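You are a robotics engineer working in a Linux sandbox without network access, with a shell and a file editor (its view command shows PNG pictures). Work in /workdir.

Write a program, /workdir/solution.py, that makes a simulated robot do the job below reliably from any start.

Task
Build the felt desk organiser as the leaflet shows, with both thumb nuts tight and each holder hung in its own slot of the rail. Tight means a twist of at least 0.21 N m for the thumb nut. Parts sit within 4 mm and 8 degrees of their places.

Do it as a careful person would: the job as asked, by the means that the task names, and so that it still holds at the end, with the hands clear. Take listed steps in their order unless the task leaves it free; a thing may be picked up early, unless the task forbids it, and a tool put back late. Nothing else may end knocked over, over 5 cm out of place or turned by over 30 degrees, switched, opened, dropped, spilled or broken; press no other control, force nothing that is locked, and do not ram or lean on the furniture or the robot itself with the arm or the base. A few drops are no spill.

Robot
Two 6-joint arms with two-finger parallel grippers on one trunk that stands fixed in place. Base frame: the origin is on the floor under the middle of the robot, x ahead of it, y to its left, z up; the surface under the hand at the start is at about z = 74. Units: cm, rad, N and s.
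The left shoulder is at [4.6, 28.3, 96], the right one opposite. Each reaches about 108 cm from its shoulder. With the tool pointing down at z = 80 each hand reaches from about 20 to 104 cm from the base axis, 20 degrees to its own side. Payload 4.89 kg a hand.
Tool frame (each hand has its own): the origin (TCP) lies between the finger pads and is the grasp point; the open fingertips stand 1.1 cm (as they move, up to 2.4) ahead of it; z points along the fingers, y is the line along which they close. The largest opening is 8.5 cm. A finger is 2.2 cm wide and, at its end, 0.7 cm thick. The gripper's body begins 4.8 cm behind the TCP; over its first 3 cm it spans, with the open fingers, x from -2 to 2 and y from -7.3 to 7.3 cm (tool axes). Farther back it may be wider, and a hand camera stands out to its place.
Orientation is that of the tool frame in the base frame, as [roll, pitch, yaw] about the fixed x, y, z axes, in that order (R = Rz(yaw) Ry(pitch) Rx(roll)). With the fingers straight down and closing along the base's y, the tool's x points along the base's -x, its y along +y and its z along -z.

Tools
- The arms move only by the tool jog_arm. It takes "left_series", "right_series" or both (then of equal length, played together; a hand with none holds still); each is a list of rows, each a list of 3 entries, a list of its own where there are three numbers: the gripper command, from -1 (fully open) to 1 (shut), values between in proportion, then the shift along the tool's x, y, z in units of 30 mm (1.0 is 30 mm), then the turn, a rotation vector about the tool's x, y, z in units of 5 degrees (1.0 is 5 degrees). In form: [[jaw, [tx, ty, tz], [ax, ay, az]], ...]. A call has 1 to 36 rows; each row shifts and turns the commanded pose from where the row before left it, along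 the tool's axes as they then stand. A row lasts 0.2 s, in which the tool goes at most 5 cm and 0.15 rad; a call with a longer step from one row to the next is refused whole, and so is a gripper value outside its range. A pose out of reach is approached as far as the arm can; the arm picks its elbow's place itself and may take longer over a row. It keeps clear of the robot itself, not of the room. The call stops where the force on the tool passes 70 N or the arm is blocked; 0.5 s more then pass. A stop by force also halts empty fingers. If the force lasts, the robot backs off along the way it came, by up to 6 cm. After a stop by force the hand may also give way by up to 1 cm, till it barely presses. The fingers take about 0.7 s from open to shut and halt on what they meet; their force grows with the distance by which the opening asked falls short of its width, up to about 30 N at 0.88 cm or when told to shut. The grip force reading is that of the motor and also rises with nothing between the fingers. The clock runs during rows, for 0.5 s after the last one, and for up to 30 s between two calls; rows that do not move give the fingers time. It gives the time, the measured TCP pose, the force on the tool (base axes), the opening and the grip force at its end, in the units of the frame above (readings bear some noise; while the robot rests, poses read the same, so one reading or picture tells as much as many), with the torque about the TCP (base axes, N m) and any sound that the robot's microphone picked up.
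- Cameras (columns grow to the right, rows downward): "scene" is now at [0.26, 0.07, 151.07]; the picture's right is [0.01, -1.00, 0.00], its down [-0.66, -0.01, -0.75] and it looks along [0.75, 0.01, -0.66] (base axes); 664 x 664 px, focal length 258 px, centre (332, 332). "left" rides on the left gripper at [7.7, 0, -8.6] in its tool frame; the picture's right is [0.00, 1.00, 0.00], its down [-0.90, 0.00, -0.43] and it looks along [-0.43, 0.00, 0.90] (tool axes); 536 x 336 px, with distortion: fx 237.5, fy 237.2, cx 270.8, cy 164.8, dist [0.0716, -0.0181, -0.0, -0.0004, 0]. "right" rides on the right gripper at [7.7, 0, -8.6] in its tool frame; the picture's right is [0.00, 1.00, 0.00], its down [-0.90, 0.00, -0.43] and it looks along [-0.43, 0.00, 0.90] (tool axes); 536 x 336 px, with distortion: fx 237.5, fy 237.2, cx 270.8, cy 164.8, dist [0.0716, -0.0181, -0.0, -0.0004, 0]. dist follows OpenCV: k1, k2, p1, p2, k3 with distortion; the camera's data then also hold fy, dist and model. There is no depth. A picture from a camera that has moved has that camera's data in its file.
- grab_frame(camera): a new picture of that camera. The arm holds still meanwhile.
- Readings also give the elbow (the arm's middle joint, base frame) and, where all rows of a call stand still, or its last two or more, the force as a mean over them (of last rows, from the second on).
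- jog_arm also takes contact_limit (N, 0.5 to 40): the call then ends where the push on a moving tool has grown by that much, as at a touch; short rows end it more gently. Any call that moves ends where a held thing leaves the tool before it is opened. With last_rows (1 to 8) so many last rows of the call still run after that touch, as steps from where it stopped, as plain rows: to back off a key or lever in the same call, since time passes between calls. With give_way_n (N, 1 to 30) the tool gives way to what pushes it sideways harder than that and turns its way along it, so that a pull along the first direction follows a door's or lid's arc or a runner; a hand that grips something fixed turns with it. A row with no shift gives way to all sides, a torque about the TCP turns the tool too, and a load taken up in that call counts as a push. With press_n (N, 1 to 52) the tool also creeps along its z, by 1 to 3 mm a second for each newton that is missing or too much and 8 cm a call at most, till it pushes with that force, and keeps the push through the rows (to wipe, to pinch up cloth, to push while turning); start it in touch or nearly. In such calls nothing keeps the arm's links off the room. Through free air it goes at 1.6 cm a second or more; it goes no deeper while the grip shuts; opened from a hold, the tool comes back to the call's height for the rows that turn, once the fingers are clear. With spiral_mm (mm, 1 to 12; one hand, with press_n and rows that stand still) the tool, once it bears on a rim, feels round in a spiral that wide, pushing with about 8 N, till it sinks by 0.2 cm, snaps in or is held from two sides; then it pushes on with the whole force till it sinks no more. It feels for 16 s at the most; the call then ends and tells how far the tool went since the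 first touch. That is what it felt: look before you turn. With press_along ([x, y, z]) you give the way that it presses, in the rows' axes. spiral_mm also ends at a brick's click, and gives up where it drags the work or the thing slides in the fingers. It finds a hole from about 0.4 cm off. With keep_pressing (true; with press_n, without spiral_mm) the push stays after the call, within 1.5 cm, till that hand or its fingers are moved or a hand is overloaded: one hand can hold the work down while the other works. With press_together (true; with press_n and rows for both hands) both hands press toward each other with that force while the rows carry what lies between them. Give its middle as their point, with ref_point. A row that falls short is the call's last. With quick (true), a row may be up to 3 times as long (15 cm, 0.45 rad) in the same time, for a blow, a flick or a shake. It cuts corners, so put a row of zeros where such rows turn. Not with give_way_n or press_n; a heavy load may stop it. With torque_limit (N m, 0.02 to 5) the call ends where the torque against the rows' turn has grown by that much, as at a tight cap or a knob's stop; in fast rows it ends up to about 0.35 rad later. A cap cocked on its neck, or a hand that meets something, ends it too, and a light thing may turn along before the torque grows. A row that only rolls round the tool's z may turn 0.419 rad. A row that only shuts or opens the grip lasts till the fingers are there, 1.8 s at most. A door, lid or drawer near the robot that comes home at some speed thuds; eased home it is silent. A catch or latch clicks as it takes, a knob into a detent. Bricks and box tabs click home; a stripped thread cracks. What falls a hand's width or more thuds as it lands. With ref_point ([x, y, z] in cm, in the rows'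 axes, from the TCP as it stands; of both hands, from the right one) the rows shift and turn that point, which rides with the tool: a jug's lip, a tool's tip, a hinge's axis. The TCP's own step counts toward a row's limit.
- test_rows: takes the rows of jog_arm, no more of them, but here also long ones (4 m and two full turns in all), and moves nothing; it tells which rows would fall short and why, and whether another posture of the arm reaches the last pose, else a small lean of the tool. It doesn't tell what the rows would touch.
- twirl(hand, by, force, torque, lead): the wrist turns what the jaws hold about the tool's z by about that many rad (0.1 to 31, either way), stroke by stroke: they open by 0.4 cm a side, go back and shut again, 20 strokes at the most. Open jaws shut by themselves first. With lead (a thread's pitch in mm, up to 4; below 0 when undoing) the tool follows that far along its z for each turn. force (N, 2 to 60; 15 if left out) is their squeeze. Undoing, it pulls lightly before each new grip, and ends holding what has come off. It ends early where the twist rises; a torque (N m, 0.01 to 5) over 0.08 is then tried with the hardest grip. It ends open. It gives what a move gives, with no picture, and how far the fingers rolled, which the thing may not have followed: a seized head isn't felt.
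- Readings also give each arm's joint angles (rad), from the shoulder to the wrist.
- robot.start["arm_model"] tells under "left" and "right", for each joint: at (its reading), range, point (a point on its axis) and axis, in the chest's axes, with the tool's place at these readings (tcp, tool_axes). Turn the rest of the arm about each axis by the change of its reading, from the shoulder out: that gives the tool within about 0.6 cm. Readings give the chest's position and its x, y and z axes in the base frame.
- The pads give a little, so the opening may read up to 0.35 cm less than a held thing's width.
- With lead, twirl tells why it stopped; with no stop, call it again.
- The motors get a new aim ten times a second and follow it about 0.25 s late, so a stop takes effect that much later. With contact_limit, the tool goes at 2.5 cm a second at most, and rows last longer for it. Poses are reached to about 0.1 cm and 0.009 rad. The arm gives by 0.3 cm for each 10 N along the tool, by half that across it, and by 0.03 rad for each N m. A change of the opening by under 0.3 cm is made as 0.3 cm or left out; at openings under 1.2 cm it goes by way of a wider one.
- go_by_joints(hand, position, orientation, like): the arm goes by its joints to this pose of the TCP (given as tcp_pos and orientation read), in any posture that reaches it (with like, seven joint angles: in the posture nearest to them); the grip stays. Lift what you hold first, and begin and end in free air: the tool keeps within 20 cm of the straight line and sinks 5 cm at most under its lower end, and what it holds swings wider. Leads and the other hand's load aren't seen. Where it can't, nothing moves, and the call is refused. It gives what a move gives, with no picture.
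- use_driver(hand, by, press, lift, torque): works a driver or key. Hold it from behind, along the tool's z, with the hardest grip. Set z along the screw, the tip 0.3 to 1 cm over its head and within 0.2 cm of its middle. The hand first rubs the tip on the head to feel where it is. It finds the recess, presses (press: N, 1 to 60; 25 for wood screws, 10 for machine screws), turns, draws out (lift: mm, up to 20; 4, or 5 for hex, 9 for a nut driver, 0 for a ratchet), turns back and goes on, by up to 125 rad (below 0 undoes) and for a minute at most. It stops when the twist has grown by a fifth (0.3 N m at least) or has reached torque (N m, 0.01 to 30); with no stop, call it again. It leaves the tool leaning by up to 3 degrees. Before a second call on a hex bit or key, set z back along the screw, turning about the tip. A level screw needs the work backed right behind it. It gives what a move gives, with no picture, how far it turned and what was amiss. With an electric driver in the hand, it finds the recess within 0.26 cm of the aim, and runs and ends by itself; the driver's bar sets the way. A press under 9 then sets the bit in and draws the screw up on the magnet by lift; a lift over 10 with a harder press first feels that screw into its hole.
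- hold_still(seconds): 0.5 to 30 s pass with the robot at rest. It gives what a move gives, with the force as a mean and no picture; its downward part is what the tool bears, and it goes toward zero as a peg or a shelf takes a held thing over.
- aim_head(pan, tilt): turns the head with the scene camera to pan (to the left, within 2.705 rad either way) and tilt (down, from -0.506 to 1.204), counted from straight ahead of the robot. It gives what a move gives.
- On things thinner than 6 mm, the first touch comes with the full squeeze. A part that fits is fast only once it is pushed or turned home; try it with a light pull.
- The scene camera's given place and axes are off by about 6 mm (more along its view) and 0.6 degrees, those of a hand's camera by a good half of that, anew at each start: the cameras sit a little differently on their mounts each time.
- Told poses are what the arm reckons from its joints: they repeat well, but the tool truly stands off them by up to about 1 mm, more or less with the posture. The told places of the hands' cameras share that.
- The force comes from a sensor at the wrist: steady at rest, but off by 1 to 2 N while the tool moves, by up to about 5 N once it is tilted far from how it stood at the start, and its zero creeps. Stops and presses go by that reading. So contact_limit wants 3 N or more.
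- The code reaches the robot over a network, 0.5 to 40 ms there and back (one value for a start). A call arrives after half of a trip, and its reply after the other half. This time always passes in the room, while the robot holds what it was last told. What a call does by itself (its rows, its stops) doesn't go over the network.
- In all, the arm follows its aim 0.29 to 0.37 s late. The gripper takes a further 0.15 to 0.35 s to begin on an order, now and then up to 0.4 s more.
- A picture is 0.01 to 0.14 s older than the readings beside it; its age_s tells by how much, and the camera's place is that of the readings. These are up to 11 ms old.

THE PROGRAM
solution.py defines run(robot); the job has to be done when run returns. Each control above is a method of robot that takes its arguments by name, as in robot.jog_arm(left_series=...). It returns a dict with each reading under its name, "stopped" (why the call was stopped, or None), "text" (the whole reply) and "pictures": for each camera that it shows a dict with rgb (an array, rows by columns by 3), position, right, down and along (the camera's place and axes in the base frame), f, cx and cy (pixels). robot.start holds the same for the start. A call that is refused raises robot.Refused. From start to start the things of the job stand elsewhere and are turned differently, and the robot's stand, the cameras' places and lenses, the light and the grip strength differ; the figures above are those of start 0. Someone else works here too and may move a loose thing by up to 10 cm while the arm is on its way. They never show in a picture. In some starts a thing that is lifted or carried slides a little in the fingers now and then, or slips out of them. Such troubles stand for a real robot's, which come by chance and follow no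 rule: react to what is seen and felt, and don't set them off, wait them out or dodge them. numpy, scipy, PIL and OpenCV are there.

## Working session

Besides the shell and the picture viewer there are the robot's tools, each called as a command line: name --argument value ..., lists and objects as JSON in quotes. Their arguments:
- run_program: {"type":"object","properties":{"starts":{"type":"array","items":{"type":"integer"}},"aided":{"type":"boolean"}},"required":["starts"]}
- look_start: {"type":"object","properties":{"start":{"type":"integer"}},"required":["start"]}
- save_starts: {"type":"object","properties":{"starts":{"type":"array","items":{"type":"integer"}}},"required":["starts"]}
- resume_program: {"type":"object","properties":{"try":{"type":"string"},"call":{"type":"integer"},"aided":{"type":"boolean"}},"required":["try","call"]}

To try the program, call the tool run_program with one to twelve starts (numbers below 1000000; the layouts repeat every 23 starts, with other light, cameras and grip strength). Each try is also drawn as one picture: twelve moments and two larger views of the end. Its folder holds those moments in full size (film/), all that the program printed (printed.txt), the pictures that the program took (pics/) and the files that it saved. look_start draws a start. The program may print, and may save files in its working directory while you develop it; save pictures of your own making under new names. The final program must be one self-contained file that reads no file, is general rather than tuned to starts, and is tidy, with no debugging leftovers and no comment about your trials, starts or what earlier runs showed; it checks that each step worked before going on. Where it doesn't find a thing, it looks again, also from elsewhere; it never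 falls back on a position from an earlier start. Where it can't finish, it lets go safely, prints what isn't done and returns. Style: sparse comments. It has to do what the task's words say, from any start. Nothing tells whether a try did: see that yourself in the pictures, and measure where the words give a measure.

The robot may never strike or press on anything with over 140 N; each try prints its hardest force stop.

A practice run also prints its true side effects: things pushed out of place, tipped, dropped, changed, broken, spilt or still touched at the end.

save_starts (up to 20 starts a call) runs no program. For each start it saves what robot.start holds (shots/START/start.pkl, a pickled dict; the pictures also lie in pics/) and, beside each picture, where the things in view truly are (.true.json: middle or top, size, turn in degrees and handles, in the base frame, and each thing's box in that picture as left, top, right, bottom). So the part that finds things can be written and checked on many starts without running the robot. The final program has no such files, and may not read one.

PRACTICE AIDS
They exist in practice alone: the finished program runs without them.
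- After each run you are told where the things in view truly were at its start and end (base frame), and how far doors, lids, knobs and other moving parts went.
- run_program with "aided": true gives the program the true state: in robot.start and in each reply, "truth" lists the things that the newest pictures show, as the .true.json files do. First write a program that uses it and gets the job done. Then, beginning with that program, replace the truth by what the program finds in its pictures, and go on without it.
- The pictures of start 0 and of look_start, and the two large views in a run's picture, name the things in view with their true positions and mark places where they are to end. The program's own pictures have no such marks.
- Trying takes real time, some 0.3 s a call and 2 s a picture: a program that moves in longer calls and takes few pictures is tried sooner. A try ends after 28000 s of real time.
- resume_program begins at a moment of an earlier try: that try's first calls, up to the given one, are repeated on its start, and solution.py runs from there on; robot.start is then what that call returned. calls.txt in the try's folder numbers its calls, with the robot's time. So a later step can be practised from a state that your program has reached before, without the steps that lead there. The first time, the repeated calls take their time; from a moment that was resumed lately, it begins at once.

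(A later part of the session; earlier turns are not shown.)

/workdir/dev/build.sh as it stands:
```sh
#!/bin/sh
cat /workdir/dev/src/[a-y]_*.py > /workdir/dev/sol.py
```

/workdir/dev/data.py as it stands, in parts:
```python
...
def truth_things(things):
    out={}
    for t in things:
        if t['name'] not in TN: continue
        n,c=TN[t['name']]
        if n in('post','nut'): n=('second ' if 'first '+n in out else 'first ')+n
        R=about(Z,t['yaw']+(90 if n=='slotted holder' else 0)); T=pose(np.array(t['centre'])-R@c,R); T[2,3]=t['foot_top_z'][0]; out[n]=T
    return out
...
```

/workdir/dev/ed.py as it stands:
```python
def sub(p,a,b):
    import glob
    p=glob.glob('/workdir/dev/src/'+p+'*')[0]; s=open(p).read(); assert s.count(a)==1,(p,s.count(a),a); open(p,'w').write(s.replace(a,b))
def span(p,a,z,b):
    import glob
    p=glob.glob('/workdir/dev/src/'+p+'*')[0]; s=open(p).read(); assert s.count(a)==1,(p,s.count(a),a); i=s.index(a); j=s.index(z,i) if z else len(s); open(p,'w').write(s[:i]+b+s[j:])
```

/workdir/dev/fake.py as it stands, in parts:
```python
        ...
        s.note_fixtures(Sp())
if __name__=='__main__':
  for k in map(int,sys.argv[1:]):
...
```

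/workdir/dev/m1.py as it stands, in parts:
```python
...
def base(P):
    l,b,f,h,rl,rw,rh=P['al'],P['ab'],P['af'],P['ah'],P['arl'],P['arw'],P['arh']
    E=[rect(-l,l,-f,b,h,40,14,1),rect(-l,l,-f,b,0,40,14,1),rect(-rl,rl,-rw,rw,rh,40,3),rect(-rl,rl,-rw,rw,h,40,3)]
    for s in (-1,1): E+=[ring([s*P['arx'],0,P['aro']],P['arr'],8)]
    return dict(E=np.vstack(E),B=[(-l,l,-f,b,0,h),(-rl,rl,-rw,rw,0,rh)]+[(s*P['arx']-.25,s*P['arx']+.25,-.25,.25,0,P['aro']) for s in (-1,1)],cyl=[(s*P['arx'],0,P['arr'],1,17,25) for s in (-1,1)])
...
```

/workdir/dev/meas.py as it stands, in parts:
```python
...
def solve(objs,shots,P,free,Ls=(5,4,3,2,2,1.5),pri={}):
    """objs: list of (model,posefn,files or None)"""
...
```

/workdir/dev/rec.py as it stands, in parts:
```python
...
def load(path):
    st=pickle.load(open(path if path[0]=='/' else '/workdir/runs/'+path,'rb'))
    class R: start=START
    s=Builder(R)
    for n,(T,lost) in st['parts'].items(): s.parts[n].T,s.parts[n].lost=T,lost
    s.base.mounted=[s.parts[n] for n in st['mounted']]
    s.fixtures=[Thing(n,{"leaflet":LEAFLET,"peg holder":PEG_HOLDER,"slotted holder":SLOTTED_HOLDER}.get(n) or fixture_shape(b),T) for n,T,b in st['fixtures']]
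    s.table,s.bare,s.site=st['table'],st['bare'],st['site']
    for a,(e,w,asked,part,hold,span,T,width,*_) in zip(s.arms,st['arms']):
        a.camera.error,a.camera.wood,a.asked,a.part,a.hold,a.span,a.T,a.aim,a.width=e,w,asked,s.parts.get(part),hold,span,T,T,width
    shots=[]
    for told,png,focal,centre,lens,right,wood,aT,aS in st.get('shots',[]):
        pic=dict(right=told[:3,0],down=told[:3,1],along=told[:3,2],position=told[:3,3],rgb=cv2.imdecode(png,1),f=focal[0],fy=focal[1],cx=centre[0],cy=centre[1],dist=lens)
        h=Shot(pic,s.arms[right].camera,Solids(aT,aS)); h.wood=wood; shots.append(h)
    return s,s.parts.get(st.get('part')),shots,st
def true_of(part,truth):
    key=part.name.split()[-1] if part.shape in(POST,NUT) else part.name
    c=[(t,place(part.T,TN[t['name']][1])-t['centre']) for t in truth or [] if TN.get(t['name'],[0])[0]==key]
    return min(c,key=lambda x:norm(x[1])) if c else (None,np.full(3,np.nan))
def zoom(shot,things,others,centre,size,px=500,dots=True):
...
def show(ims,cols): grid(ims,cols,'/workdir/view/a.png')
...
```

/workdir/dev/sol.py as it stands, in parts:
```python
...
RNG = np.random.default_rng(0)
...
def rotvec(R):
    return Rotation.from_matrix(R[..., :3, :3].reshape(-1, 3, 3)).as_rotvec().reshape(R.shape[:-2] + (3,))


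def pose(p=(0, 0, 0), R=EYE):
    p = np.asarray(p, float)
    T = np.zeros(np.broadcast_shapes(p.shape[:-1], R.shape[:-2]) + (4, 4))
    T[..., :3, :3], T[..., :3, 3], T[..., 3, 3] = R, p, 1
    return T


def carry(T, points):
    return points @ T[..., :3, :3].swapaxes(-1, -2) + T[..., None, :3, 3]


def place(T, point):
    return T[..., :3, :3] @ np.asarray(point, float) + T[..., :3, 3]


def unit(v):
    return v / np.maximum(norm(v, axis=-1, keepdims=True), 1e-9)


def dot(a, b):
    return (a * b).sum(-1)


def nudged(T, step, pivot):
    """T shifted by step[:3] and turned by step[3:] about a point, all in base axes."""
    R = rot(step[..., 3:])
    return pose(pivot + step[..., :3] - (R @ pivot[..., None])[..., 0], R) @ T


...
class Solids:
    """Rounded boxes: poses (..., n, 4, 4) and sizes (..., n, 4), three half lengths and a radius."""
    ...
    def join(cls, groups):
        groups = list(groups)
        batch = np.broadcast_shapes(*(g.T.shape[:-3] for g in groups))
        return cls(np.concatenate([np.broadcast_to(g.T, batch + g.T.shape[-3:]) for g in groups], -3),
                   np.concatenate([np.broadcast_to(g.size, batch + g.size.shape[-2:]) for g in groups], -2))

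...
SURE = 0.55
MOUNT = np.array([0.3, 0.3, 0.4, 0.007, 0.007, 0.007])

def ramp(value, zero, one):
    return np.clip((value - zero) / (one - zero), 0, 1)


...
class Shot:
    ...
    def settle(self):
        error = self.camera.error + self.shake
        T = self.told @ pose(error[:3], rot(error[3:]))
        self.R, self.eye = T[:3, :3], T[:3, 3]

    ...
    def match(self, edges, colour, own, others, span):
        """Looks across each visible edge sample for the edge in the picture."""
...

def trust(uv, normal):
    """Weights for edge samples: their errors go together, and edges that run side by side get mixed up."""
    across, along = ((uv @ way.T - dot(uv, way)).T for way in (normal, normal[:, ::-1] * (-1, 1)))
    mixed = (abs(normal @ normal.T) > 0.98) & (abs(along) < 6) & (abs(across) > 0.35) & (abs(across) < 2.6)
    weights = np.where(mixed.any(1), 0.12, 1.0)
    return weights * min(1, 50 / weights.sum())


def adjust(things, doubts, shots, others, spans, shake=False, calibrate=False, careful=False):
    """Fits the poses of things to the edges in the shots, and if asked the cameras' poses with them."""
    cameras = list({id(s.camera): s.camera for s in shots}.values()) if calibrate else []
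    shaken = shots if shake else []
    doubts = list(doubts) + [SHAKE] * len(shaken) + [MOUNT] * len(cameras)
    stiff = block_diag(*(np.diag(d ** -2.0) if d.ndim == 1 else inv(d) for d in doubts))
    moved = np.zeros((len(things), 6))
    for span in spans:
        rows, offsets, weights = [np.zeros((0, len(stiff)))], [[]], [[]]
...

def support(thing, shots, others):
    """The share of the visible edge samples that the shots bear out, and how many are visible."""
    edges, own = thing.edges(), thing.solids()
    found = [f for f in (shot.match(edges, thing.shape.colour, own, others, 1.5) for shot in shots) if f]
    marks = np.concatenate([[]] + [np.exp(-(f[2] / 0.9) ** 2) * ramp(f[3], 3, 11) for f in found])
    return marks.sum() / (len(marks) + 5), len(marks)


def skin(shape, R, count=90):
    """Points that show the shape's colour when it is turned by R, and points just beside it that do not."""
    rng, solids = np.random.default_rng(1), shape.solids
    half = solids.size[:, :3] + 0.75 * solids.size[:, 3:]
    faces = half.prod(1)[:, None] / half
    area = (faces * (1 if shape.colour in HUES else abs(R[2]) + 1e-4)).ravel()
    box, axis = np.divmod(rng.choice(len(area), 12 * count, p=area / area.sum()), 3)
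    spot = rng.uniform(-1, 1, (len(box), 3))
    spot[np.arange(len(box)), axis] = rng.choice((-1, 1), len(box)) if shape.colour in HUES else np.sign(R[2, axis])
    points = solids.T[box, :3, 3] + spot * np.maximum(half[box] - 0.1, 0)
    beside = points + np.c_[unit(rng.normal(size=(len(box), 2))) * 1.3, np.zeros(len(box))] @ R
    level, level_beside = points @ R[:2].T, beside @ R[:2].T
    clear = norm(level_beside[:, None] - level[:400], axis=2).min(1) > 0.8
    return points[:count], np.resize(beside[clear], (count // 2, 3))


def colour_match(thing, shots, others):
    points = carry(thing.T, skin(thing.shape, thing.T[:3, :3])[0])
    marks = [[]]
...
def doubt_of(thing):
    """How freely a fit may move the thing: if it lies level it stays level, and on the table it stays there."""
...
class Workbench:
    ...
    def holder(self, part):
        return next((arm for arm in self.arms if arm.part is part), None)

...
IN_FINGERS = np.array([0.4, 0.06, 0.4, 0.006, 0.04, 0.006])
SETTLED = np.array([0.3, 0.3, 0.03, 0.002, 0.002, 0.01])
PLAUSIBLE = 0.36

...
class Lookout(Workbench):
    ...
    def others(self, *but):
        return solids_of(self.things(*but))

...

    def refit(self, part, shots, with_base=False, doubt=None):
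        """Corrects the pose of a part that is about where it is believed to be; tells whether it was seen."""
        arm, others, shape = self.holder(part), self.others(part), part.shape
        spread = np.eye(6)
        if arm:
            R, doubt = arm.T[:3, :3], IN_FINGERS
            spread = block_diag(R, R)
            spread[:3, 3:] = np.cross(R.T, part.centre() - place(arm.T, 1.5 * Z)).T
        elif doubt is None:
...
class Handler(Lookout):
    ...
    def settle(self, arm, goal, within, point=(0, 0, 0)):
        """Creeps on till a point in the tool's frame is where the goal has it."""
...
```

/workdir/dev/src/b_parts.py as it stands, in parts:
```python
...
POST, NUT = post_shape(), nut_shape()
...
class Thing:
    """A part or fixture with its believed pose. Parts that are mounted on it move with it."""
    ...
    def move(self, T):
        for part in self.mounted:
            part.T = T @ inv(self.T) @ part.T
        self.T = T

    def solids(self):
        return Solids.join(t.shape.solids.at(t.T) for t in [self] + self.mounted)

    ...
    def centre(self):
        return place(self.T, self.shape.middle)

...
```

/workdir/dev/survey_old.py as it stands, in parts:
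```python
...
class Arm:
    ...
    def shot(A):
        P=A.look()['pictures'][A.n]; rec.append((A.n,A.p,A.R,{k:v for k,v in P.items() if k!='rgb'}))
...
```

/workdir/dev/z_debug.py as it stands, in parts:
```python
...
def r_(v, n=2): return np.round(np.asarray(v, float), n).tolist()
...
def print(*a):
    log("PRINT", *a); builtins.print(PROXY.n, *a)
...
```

```bash
cd /workdir/dev; cat > reg.py <<'E'
"""regression on refit records: reg.py PATTERN [v] [p]"""
from rec import *
import multiprocessing as mp
def errs(s,part,st,wb):
    t,e=true_of(part,st['truth']); b=true_of(s.base,st['truth'])[1]
    R=s.base.T[:3,:3] if wb else part.T[:3,:3]
    if t is None: return np.full(5,np.nan)
    zs=np.ptp(carry(part.T,part.shape.corners)[:,2])-np.ptp(t['foot_top_z'])
    return np.r_[(e-(b*(1,1,0) if wb else 0))@R, zs if part.shape is not NUT else 0, norm(b[:2]) if wb else 0]
def one(f):
    sol.RNG=np.random.default_rng(1); rng=np.random.default_rng(abs(hash(f[-20:]))%1000 if 0 else int(f[-8:-4]))
    s,part,shots,st=load(f); wb=st['with_base']; arm=s.holder(part)
    e0=errs(s,part,st,wb); t0=time.process_time()
    ok=s.refit(part,shots,wb,st['doubt']); e=errs(s,part,st,wb); out=dict(f=f,name=part.name,n=len(shots),wb=wb,held=bool(arm),e0=e0,e=e,ok=ok,seen=s.seen,t=time.process_time()-t0,pert=[])
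    if 'p' in sys.argv and wb and arm and len(shots)>1 and abs(e).max()<.3:
        T,B=part.T,s.base.T
        for kind in 'slide','turn','base':
            part.T=T; s.base.move(B); R=arm.T[:3,:3]; a=rng.uniform(0,6.28)
            for h in shots: h.shake=np.zeros(6); h.settle()
            if kind=='slide': part.T=nudged(T,np.r_[R@[.8*np.cos(a),0,.8*np.sin(a)],R[:,1]*.02],arm.T[:3,3])
            if kind=='turn': part.T=nudged(T,np.r_[0,0,0,R[:,1]*np.sign(a-3.14)*(.07 if part.shape.radius>12 else .15)],place(arm.T,1.5*Z))
            if kind=='base': s.base.move(nudged(B,np.r_[1.3*np.cos(a),1.3*np.sin(a),0,0,0,rng.normal()*.02],s.base.centre()))
            arm.hold=inv(arm.T)@part.T
            ok=s.refit(part,shots,wb,st['doubt']); out['pert'].append((kind,ok,abs(errs(s,part,st,wb)).max(),s.seen))
    return out
if __name__=='__main__':
    fs=sorted(f for p in sys.argv[1].split(',') for f in glob.glob('/workdir/runs/'+p+'.pkl'))
    with mp.Pool(2) as P: rs=P.map(one,fs,1)
    pickle.dump(rs,open('/tmp/reg.pkl','wb'))
    F=lambda v:' '.join(f'{x:5.2f}' for x in v)
    for r in rs:
        bad=[p for p in r['pert'] if p[2]>.35]
        if 'v' in sys.argv or abs(r['e']).max()>.25 or not r['ok']:
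            print(r['f'][14:].replace('refit_','').replace('.pkl','').replace('_start','/'),f"{r['name'][:12]:12s} n{r['n']}{'B' if r['wb'] else ' '}{'H' if r['held'] else ' '} {r['seen']:.2f} {'  ' if r['ok'] else 'NO'} e0 {F(r['e0'])} | {F(r['e'])}",*[f'{p[0]}:{p[2]:.1f}{"" if p[1] else "no"}' for p in bad])
    for key in [(0,0),(1,1),(1,0),(0,1)]:
        E=np.array([r['e'] for r in rs if (r['wb'],r['held'])==key and r['ok']]).reshape(-1,5)
        if len(E): print('base,held',key,len(E),'rms',F(np.sqrt(np.nanmean(E.clip(-.3,.3)**2,0))),'mean',F(np.nanmean(E.clip(-.3,.3),0)),'big',(abs(E).max(1)>.3).sum())
    for kind in 'slide','turn','base':
        p=[p for r in rs for p in r['pert'] if p[0]==kind]
        if p: print(kind,len(p),'right',sum(q[1] and q[2]<=.35 for q in p),'refused',sum(not q[1] for q in p),'wrong',sum(q[1] and q[2]>.35 for q in p))
    print('cpu',np.mean([r['t'] for r in rs]).round(2))
E
export OMP_NUM_THREADS=1 OPENBLAS_NUM_THREADS=1; time python reg.py '015*/refit_*' p
```

```text
015/4/0053 clip dish    n1 H 0.48    e0  0.01 -0.02  0.06  0.00  0.00 | -0.04 -0.20  0.56  0.02  0.00
015/4/0068 marker pocke n1 H 0.55    e0  0.04  0.04 -0.04 -0.09  0.00 |  0.01 -0.15  0.33 -0.08  0.00
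015/4/0104 base         n2   0.40    e0 -0.05 -0.44  0.05 -0.10  0.00 |  0.46 -0.03  0.16 -0.08  0.00
015/4/0177 wide panel   n2BH 0.59    e0  0.09 -0.25  0.14  0.03  0.16 | -0.19 -0.29 -2.50  0.61  0.13
015/4/0206 rail         n3BH 0.58    e0  0.88 -0.08 -0.18  0.06  0.06 |  0.91 -0.05  0.06  0.10  0.07
015/4/0213 rail         n2BH 0.48    e0  0.95  0.02 -0.15 -2.99  0.07 |  0.03 -0.00 -0.04 -0.26  0.11 base:1.2
015/4/0269 narrow panel n1   0.65    e0 -0.28 -0.19 -0.24  0.10  0.00 | -0.28 -0.03 -0.22  0.10  0.00
015/4/0272 narrow panel n1   0.64    e0 -0.28 -0.03 -0.22  0.10  0.00 | -0.29 -0.04 -0.25  0.07  0.00
015/4/0277 narrow panel n1B  0.79    e0 -0.21 -0.02 -0.29  0.06  0.09 | -0.23  0.05 -0.25  0.21  0.06
015/4/0303 top bar      n2B  0.70    e0  0.00 -0.02  0.18  0.04  0.08 |  0.00 -0.00  0.20  0.34  0.05
015/5/0131 wide panel   n1   0.68    e0  0.03  0.07 -0.80  0.00  0.00 |  0.03  0.05 -0.80  0.00  0.00
015/5/0134 wide panel   n1   0.56    e0  0.03  0.05 -0.80  0.00  0.00 |  0.03  0.06 -0.80  0.00  0.00
015/5/0161 wide panel   n2B  0.77    e0 -0.28  0.12  0.05  0.03  0.08 | -0.29  0.06 -0.16  0.10  0.10
015/5/0165 rail         n1   0.52    e0 -0.02  0.02 -0.39  0.00  0.00 | -0.03  0.06 -0.37  0.00  0.00
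015/5/0168 rail         n1   0.47    e0  0.04  0.07 -0.37  0.00  0.00 | -0.11  0.10 -0.37  0.00  0.00
015/5/0177 rail         n3BH 0.57    e0 -0.39  0.12 -0.21 -0.20  0.10 | -0.44  0.16 -0.10  0.11  0.12
015/5/0182 rail         n2BH 0.66    e0 -0.01  0.14 -0.26 -0.02  0.13 | -0.34  0.15 -0.12 -0.01  0.08
015/5/0189 rail         n3BH 0.56    e0  1.35  0.10 -0.38 -0.55  0.17 |  2.35  0.07 -0.08 -0.12  0.02
015/5/0195 rail         n3BH 0.48    e0  1.42  0.59 -0.22 -0.71  1.64 |  0.59  0.08  0.12  0.19  2.00
015/5/0201 rail         n3BH 0.53    e0  0.60  0.09 -0.02 -0.23  2.00 |  0.28  0.08 -0.04  0.02  2.09
015/5/0210 rail         n3BH 0.54    e0 -0.34  0.12 -0.32 -0.86  2.10 | -0.22  0.10  0.04  0.11  2.07
015/5/0216 rail         n3BH 0.54    e0  0.21  0.07 -0.28 -0.19  2.05 |  0.30  0.12 -0.12 -0.14  2.07
015/5/0223 rail         n2BH 0.60    e0  0.13  0.10 -0.30 -0.82  2.08 |  0.26  0.14 -0.20 -0.11  2.06
015/5/0230 rail         n3BH 0.56    e0  0.14  0.07 -0.37 -0.19  2.10 | -0.19  0.07 -0.09 -0.14  2.10
015/5/0235 rail         n2BH 0.60    e0  0.10  0.08 -0.33  0.00  2.12 |  0.23  0.08 -0.16  0.03  2.11
015/5/0241 rail         n2B  0.54    e0  0.19  0.07 -0.52  0.07  2.09 |  0.26  0.01 -0.12  0.02  2.13
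015/5/0245 narrow panel n1   0.72    e0  0.03 -0.05 -0.80  0.00  0.00 |  0.04 -0.01 -0.80  0.00  0.00
015/5/0248 narrow panel n1   0.66    e0  0.04 -0.01 -0.80  0.00  0.00 |  0.04  0.05 -0.80  0.00  0.00
015/5/0257 narrow panel n3BH 0.53    e0 -2.18 -0.03 -0.62  0.06  2.14 | -2.14  0.06 -0.08 -0.08  2.11
015/5/0263 narrow panel n2BH 0.50    e0 -1.82  0.02 -0.09 -5.75  2.08 | -0.35 -0.04  0.36 -0.11  2.08
015/5/0269 narrow panel n2B  0.36 NO e0 -3.12  5.27 15.42  4.38  2.08 | -3.12  5.27 15.42  4.38  2.08
base,held (0, 0) 58 rms  0.09  0.06  0.12  0.02  0.00 mean  0.00  0.00 -0.02 -0.00  0.00 big 7
base,held (1, 1) 52 rms  0.16  0.10  0.11  0.10  0.15 mean -0.02  0.01  0.02 -0.01  0.12 big 14
base,held (1, 0) 14 rms  0.14  0.06  0.14  0.11  0.14 mean -0.02  0.00 -0.05  0.07  0.11 big 2
base,held (0, 1) 8 rms  0.03  0.10  0.19  0.06  0.00 mean -0.01 -0.01  0.16 -0.01  0.00 big 2
slide 38 right 32 refused 0 wrong 6
turn 38 right 27 refused 4 wrong 7
base 38 right 0 refused 0 wrong 38
cpu 0.14
real	0m26.212s
user	0m49.828s
sys	0m1.413s
```

```bash
cd /workdir/dev; export OMP_NUM_THREADS=1 OPENBLAS_NUM_THREADS=1; python - <<'E'
from rec import *
ims=[]
for f in '015_start4/refit_0206.pkl','015_start5/refit_0177.pkl','015_start4/refit_0228.pkl':
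    if not os.path.exists('/workdir/runs/'+f): print(sorted(os.listdir('/workdir/runs/015_start4'))[-75:-30]); continue
    s,part,shots,st=load(f)
    s.refit(part,shots,True)
    t,e=true_of(part,st['truth']); part.T=pose(-e)@part.T
    for h in shots[:2]:
        ends=carry(part.T,np.array([(13,0,0),(-13,0,0.)])); c=ends[norm(ends-h.eye,axis=1).argmin()]
        ims+=[zoom(h,[part,s.base],s.others(part,s.base),c,4.5,400,False),zoom(h,[part,s.base],s.others(part,s.base),c,4.5,400)]
show(ims,4)
E
```

```text
['refit_0184.pkl', 'refit_0188.pkl', 'refit_0191.pkl', 'refit_0200.pkl', 'refit_0206.pkl', 'refit_0213.pkl', 'refit_0220.pkl', 'refit_0226.pkl', 'refit_0231.pkl', 'refit_0237.pkl', 'refit_0241.pkl', 'refit_0244.pkl', 'refit_0252.pkl', 'refit_0259.pkl', 'refit_0265.pkl', 'refit_0269.pkl', 'refit_0272.pkl', 'refit_0277.pkl', 'refit_0280.pkl', 'refit_0283.pkl', 'refit_0291.pkl', 'refit_0297.pkl', 'refit_0303.pkl', 'refit_0307.pkl', 'refit_0310.pkl', 'refit_0314.pkl', 'refit_0322.pkl', 'refit_0325.pkl', 'refit_0337.pkl', 'refit_0350.pkl', 'refit_0354.pkl', 'refit_0357.pkl', 'refit_0373.pkl', 'refit_0384.pkl', 'refit_0388.pkl', 'refit_0391.pkl', 'refit_0401.pkl', 'refit_0413.pkl', 'refit_0425.pkl', 'refit_0436.pkl', 'refit_0448.pkl', 'refit_0460.pkl', 'refit_0472.pkl', 'refit_0484.pkl', 'refit_0496.pkl']
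```

View /workdir/view/a.png

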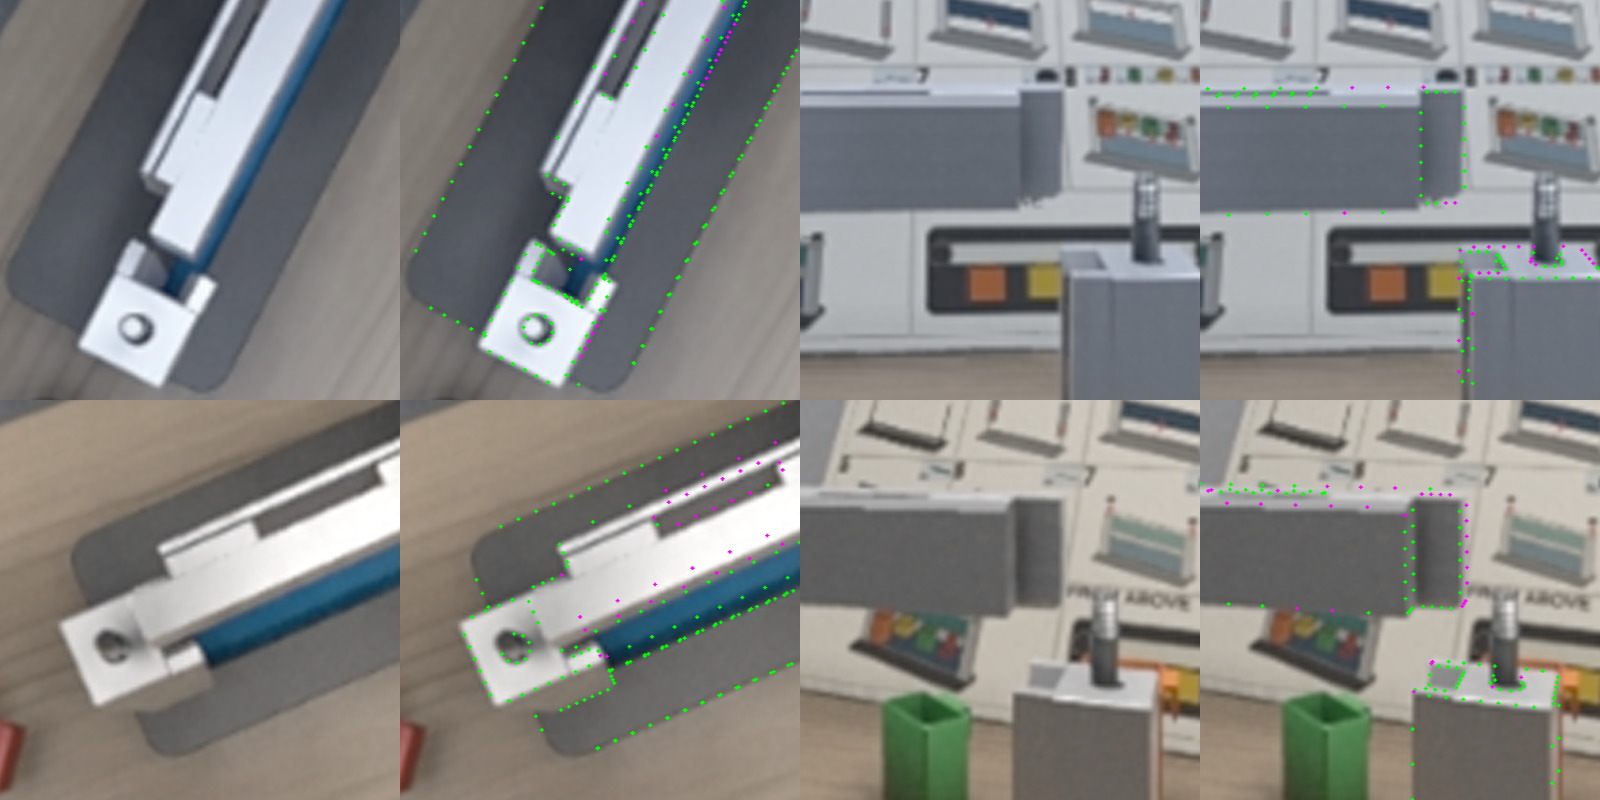

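```bash
cd /workdir/dev; export OMP_NUM_THREADS=1 OPENBLAS_NUM_THREADS=1; python - <<'E'
from ed import *
span('c_','def trust(uv','def adjust(','''def trust(uv, normal):
    """Weights for edge samples: errors along one edge go together, and edges side by side get mixed up."""
    across, along = (abs(uv @ way.T - dot(uv, way)).T for way in (normal, normal[:, ::-1] * (-1, 1)))
    parallel = abs(normal @ normal.T) > 0.98
    mixed = parallel & (along < 6) & (across > 0.35) & (across < 2.6)
    fellows = (parallel & (across < 0.35 + 0.01 * along)).sum(1)
    return np.where(mixed.any(1), P['mix'], 1.0) * P['k'] / (fellows + P['k2'])


''')
sub('c_','MOUNT = np.array','P = dict(mix=0.2, k=5, k2=4, lev=2, lam=0.015, blam=0.02, n=14)\nMOUNT = np.array')
span('c_','def support(thing','def skin(','''def support(thing, shots, others):
    """How well the shots bear out the visible edges, in all directions alike, and how many samples are visible."""
    edges, own = thing.edges(), thing.solids()
    found = [f for f in (shot.match(edges, thing.shape.colour, own, others, 1.5) for shot in shots) if f]
    if not found:
        return 0.0, 0
    marks = np.concatenate([np.exp(-(f[2] / 0.9) ** 2) * ramp(f[3], 3, 11) for f in found])
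    ways = unit(np.vstack([f[1] for f in found]))
    weights = dot(ways @ inv(ways.T @ ways + P['lev'] * EYE), ways)
    return weights @ marks / weights.sum() * len(marks) / (len(marks) + 5), len(marks)


def track(thing, spread, shots, others):
    """The best supported pose near the believed one, and its support. A column of spread is a likely error."""
    best = -1.0, 0.0, thing.T
    for i in range(P['n']):
        start = RNG.normal(size=6) * 2.5 * i / P['n']
        trial = thing.copy_at(nudged(thing.T, spread @ start, thing.centre()))
        adjust([trial], [spread @ spread.T * (1 + 8 * (i % 2))], shots, others, (7, 5, 3, 2, 2), careful=True)
        step = np.linalg.solve(spread, np.r_[trial.centre() - thing.centre(), rotvec(trial.T @ inv(thing.T))])
        seen = support(trial, shots, others)[0]
        best = max(best, (seen - P['lam'] * norm(step), seen, trial.T), key=lambda option: option[0])
    return best[1:]


''')
sub('b_','''    def solids(self):
        return Solids.join(t.shape''','''    def copy_at(self, T):
        twin = Thing(self.name, self.shape, self.T)
        twin.mounted = [part.copy_at(part.T) for part in self.mounted]
        twin.move(T)
        return twin

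    def solids(self):
        return Solids.join(t.shape''')
span('e_','    def refit(self',None,'''    def spread(self, part):
        """The likely errors of a part's pose: it slides between the pads that hold it, or else keeps its place."""
        arm = self.holder(part)
        if not arm:
            return np.diag(np.minimum(doubt_of(part), (0.15, 0.15, 0.06, *[0.1 / max(part.shape.radius, 5)] * 3)))
        R = arm.T[:3, :3]
        spread = block_diag(R, R)
        spread[:3, 3:] = np.cross(R.T, part.centre() - place(arm.T, 1.5 * Z)).T
        return spread * IN_FINGERS

    def refit(self, part, shots, with_base=False, doubt=None):
        """Corrects the pose of a part that is about where it is believed to be; tells whether it was seen."""
        arm, base = self.holder(part), self.base
        if with_base:
            seen, T = track(base, np.diag(PUSHED), shots, self.others(base))
            self.base_seen = seen
            if seen < PLAUSIBLE:
                return False
            if not arm:
                part.T = T @ inv(base.T) @ part.T
            base.move(T)
        spread = self.spread(part) if doubt is None else np.diag(doubt)
        self.seen, T = track(part, spread, shots, self.others(part))
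        if self.seen < PLAUSIBLE:
            return False
        part.move(T)
        if with_base:
            adjust([part, base], [spread @ spread.T, SETTLED], shots, self.others(part, base), (3, 2, 1.5, 1.5),
                   shake=True, careful=True)
        if arm:
            arm.hold = inv(arm.T) @ part.T
        return True
''')
sub('e_','PLAUSIBLE = 0.36','PUSHED = np.array([0.6, 0.6, 0.03, 0.001, 0.001, 0.015])\nPLAUSIBLE = 0.33')
E
sed -i 's/^    fs=sorted/    for a in sys.argv:\n        if "=" in a: sol.P[a.split("=")[0]]=eval(a.split("=")[1])\n    fs=sorted/; s/if .v. in sys.argv or abs/if "q" in sys.argv: break\n        if "v" in sys.argv or bad or abs/' reg.py
sh build.sh;  time python reg.py '015*/refit_*' p
```

```text
015/1/0107 first post   n4BH 0.74    e0  0.03 -0.04  0.03  0.02  0.05 | -0.02 -0.01  0.09  0.05  0.03 base:0.4
015/1/0162 second post  n3BH 0.65    e0 -0.10 -0.09  0.05  0.02  0.02 | -0.06 -0.08  0.01  0.02  0.03 base:0.4
015/1/0170 second post  n3BH 0.64    e0 -0.09 -0.11  0.05 -0.09  0.03 | -0.06 -0.09  0.03 -0.09  0.01 slide:0.4
015/1/0179 second post  n3BH 0.62    e0 -0.06 -0.13  0.00 -0.09  0.01 | -0.06 -0.12  0.02 -0.09  0.00 base:0.4
015/4/0053 clip dish    n1 H 0.53    e0  0.01 -0.02  0.06  0.00  0.00 | -0.04 -0.20  0.57  0.02  0.00
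015/4/0068 marker pocke n1 H 0.63    e0  0.04  0.04 -0.04 -0.09  0.00 |  0.03 -0.26  0.44  0.04  0.00
015/4/0146 second post  n3BH 0.73    e0  0.05  0.03  0.07  0.02  0.09 |  0.16  0.01  0.09  0.02  0.19 slide:0.5 turn:0.5
015/4/0160 wide panel   n1   0.65    e0  0.07 -0.12 -0.11  0.00  0.00 |  0.31 -0.08 -0.16  0.00  0.00
015/4/0172 wide panel   n3BH 0.61    e0  0.22  0.00 -0.05  0.05  0.20 |  0.11  0.08  0.11 -0.01  0.16 base:0.9
015/4/0177 wide panel   n2BH 0.62    e0  0.09 -0.25  0.14  0.03  0.16 | -0.42 -0.26 -2.06  2.22  0.10
015/4/0184 wide panel   n2B  0.85    e0 -0.10 -0.08 -0.27  0.08  0.13 |  0.03 -0.13 -0.59  1.64  0.07
015/4/0200 rail         n3BH 0.69    e0 -0.08  0.02  0.38  0.06  0.06 |  0.01 -0.01  0.02  0.05  0.06 base:0.8
015/4/0206 rail         n3BH 0.53    e0  0.88 -0.08 -0.18  0.06  0.06 |  0.91 -0.05 -0.00  0.15  0.08
015/4/0213 rail         n2BH 0.44    e0  0.95  0.02 -0.15 -2.99  0.07 |  1.07 -0.05 -0.62 -1.35  0.10
015/4/0220 rail         n3BH 0.46    e0  1.01 -0.04  0.25 -1.28  0.01 |  0.96 -0.02  0.08 -0.90  0.06
015/4/0226 rail         n3BH 0.66    e0  0.01 -0.03  0.04 -0.08  0.05 |  0.02 -0.04 -0.05 -0.00  0.05 base:1.3
015/4/0259 narrow panel n2BH 0.66    e0 -0.02  0.06  0.04 -0.09  0.06 | -0.02  0.16  0.04 -0.04  0.13 base:0.7
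015/4/0272 narrow panel n1   0.68    e0 -0.28 -0.03 -0.22  0.10  0.00 | -0.27 -0.05 -0.29  0.04  0.00
015/4/0297 top bar      n2BH 0.72    e0  0.01 -0.07  0.04 -0.10  0.07 | -0.06 -0.09  0.16  0.09  0.08 turn:0.4
015/4/0303 top bar      n2B  0.81    e0  0.00 -0.02  0.18  0.04  0.08 | -0.02 -0.01  0.25  0.68  0.06
015/4/0413 cable hook   n2BH 0.69    e0 -0.01  0.04  0.07 -0.16  0.11 | -0.02 -0.02  0.20 -0.11  0.11 base:0.6
015/4/0436 cable hook   n3BH 0.64    e0 -0.03  0.08  0.11 -0.14  0.13 | -0.03  0.12  0.05 -0.01  0.12 turn:0.4
015/4/0448 cable hook   n3BH 0.68    e0 -0.08 -0.03  0.11 -0.12  0.12 | -0.05  0.02  0.05 -0.03  0.12 base:0.6
015/5/0116 second post  n4BH 0.71    e0 -0.18  0.00  0.00 -0.08  0.17 | -0.15 -0.01 -0.20 -0.05  0.16 slide:0.7
015/5/0131 wide panel   n1   0.81    e0  0.03  0.07 -0.80  0.00  0.00 |  0.46  0.05 -0.80  0.00  0.00
015/5/0134 wide panel   n1   0.62    e0  0.03  0.05 -0.80  0.00  0.00 | -0.21  0.07 -0.80  0.00  0.00
015/5/0143 wide panel   n3BH 0.50    e0 -0.29  0.17 -0.76  0.00  0.23 | -0.07  0.03  0.03  0.20  0.08 base:1.3no
015/5/0161 wide panel   n2B  0.77    e0 -0.28  0.12  0.05  0.03  0.08 | -0.34  0.06 -0.14  0.05  0.11
015/5/0165 rail         n1   0.69    e0 -0.02  0.02 -0.39  0.00  0.00 | -0.28  0.09 -0.08  0.00  0.00
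015/5/0168 rail         n1   0.57    e0  0.04  0.07 -0.37  0.00  0.00 | -0.30  0.10 -0.23  0.00  0.00
015/5/0177 rail         n3BH 0.64    e0 -0.39  0.12 -0.21 -0.20  0.10 | -0.09  0.16 -0.08  0.15  0.12 base:1.0
015/5/0182 rail         n2BH 0.70    e0 -0.01  0.14 -0.26 -0.02  0.13 | -0.03  0.16 -0.09 -0.07  0.08 slide:0.4 turn:1.0 base:1.4
015/5/0189 rail         n3BH 0.52    e0  1.35  0.10 -0.38 -0.55  0.17 |  1.40  0.08 -0.11 -0.00  0.01
015/5/0195 rail         n3BH 0.42    e0  1.42  0.59 -0.22 -0.71  1.64 |  3.05  0.04  0.23 -0.01  0.04
015/5/0201 rail         n3BH 0.47    e0  0.60  0.09 -0.02 -0.23  2.00 |  2.36  0.07 -0.12 -0.23  0.03
015/5/0210 rail         n3BH 0.49    e0 -0.34  0.12 -0.32 -0.86  2.10 |  1.94  0.11 -0.02 -0.05  0.03
015/5/0216 rail         n3BH 0.50    e0  0.21  0.07 -0.28 -0.19  2.05 |  2.38  0.11 -0.18  0.24  0.03
015/5/0223 rail         n2BH 0.59    e0  0.13  0.10 -0.30 -0.82  2.08 |  2.28  0.16 -0.24  0.00  0.02
015/5/0230 rail         n3BH 0.47    e0  0.14  0.07 -0.37 -0.19  2.10 |  2.35  0.05 -0.17 -0.18  0.03
015/5/0235 rail         n2BH 0.60    e0  0.10  0.08 -0.33  0.00  2.12 |  2.34  0.10 -0.21 -0.02  0.01
015/5/0245 narrow panel n1   0.55    e0  0.03 -0.05 -0.80  0.00  0.00 |  0.67 -0.01 -0.80  0.00  0.00
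015/5/0248 narrow panel n1   0.67    e0  0.04 -0.01 -0.80  0.00  0.00 |  0.03  0.05 -0.80  0.00  0.00
015/5/0257 narrow panel n3BH 0.58    e0 -2.18 -0.03 -0.62  0.06  2.14 | -0.05  0.14 -0.06 -0.06  0.09 base:1.5
015/5/0263 narrow panel n2BH 0.32 NO e0 -1.82  0.02 -0.09 -5.75  2.08 |  0.33  0.02 -0.10 -5.75  0.07
015/5/0269 narrow panel n2B  0.26 NO e0 -3.12  5.27 15.42  4.38  2.08 | -3.10  5.27 15.46  4.41  0.05
base,held (0, 0) 58 rms  0.12  0.07  0.12  0.02  0.00 mean -0.00  0.00 -0.01 -0.00  0.00 big 5
base,held (1, 1) 51 rms  0.16  0.09  0.12  0.11  0.09 mean  0.04  0.02  0.01 -0.01  0.07 big 12
base,held (1, 0) 14 rms  0.11  0.06  0.14  0.14  0.11 mean -0.04  0.01 -0.03  0.09  0.09 big 3
base,held (0, 1) 8 rms  0.05  0.13  0.20  0.06  0.00 mean  0.01 -0.01  0.14  0.01  0.00 big 2
slide 39 right 35 refused 0 wrong 4
turn 39 right 35 refused 0 wrong 4
base 39 right 26 refused 1 wrong 12
cpu 0.52
real	1m43.150s
user	3m12.143s
sys	0m10.135s
```

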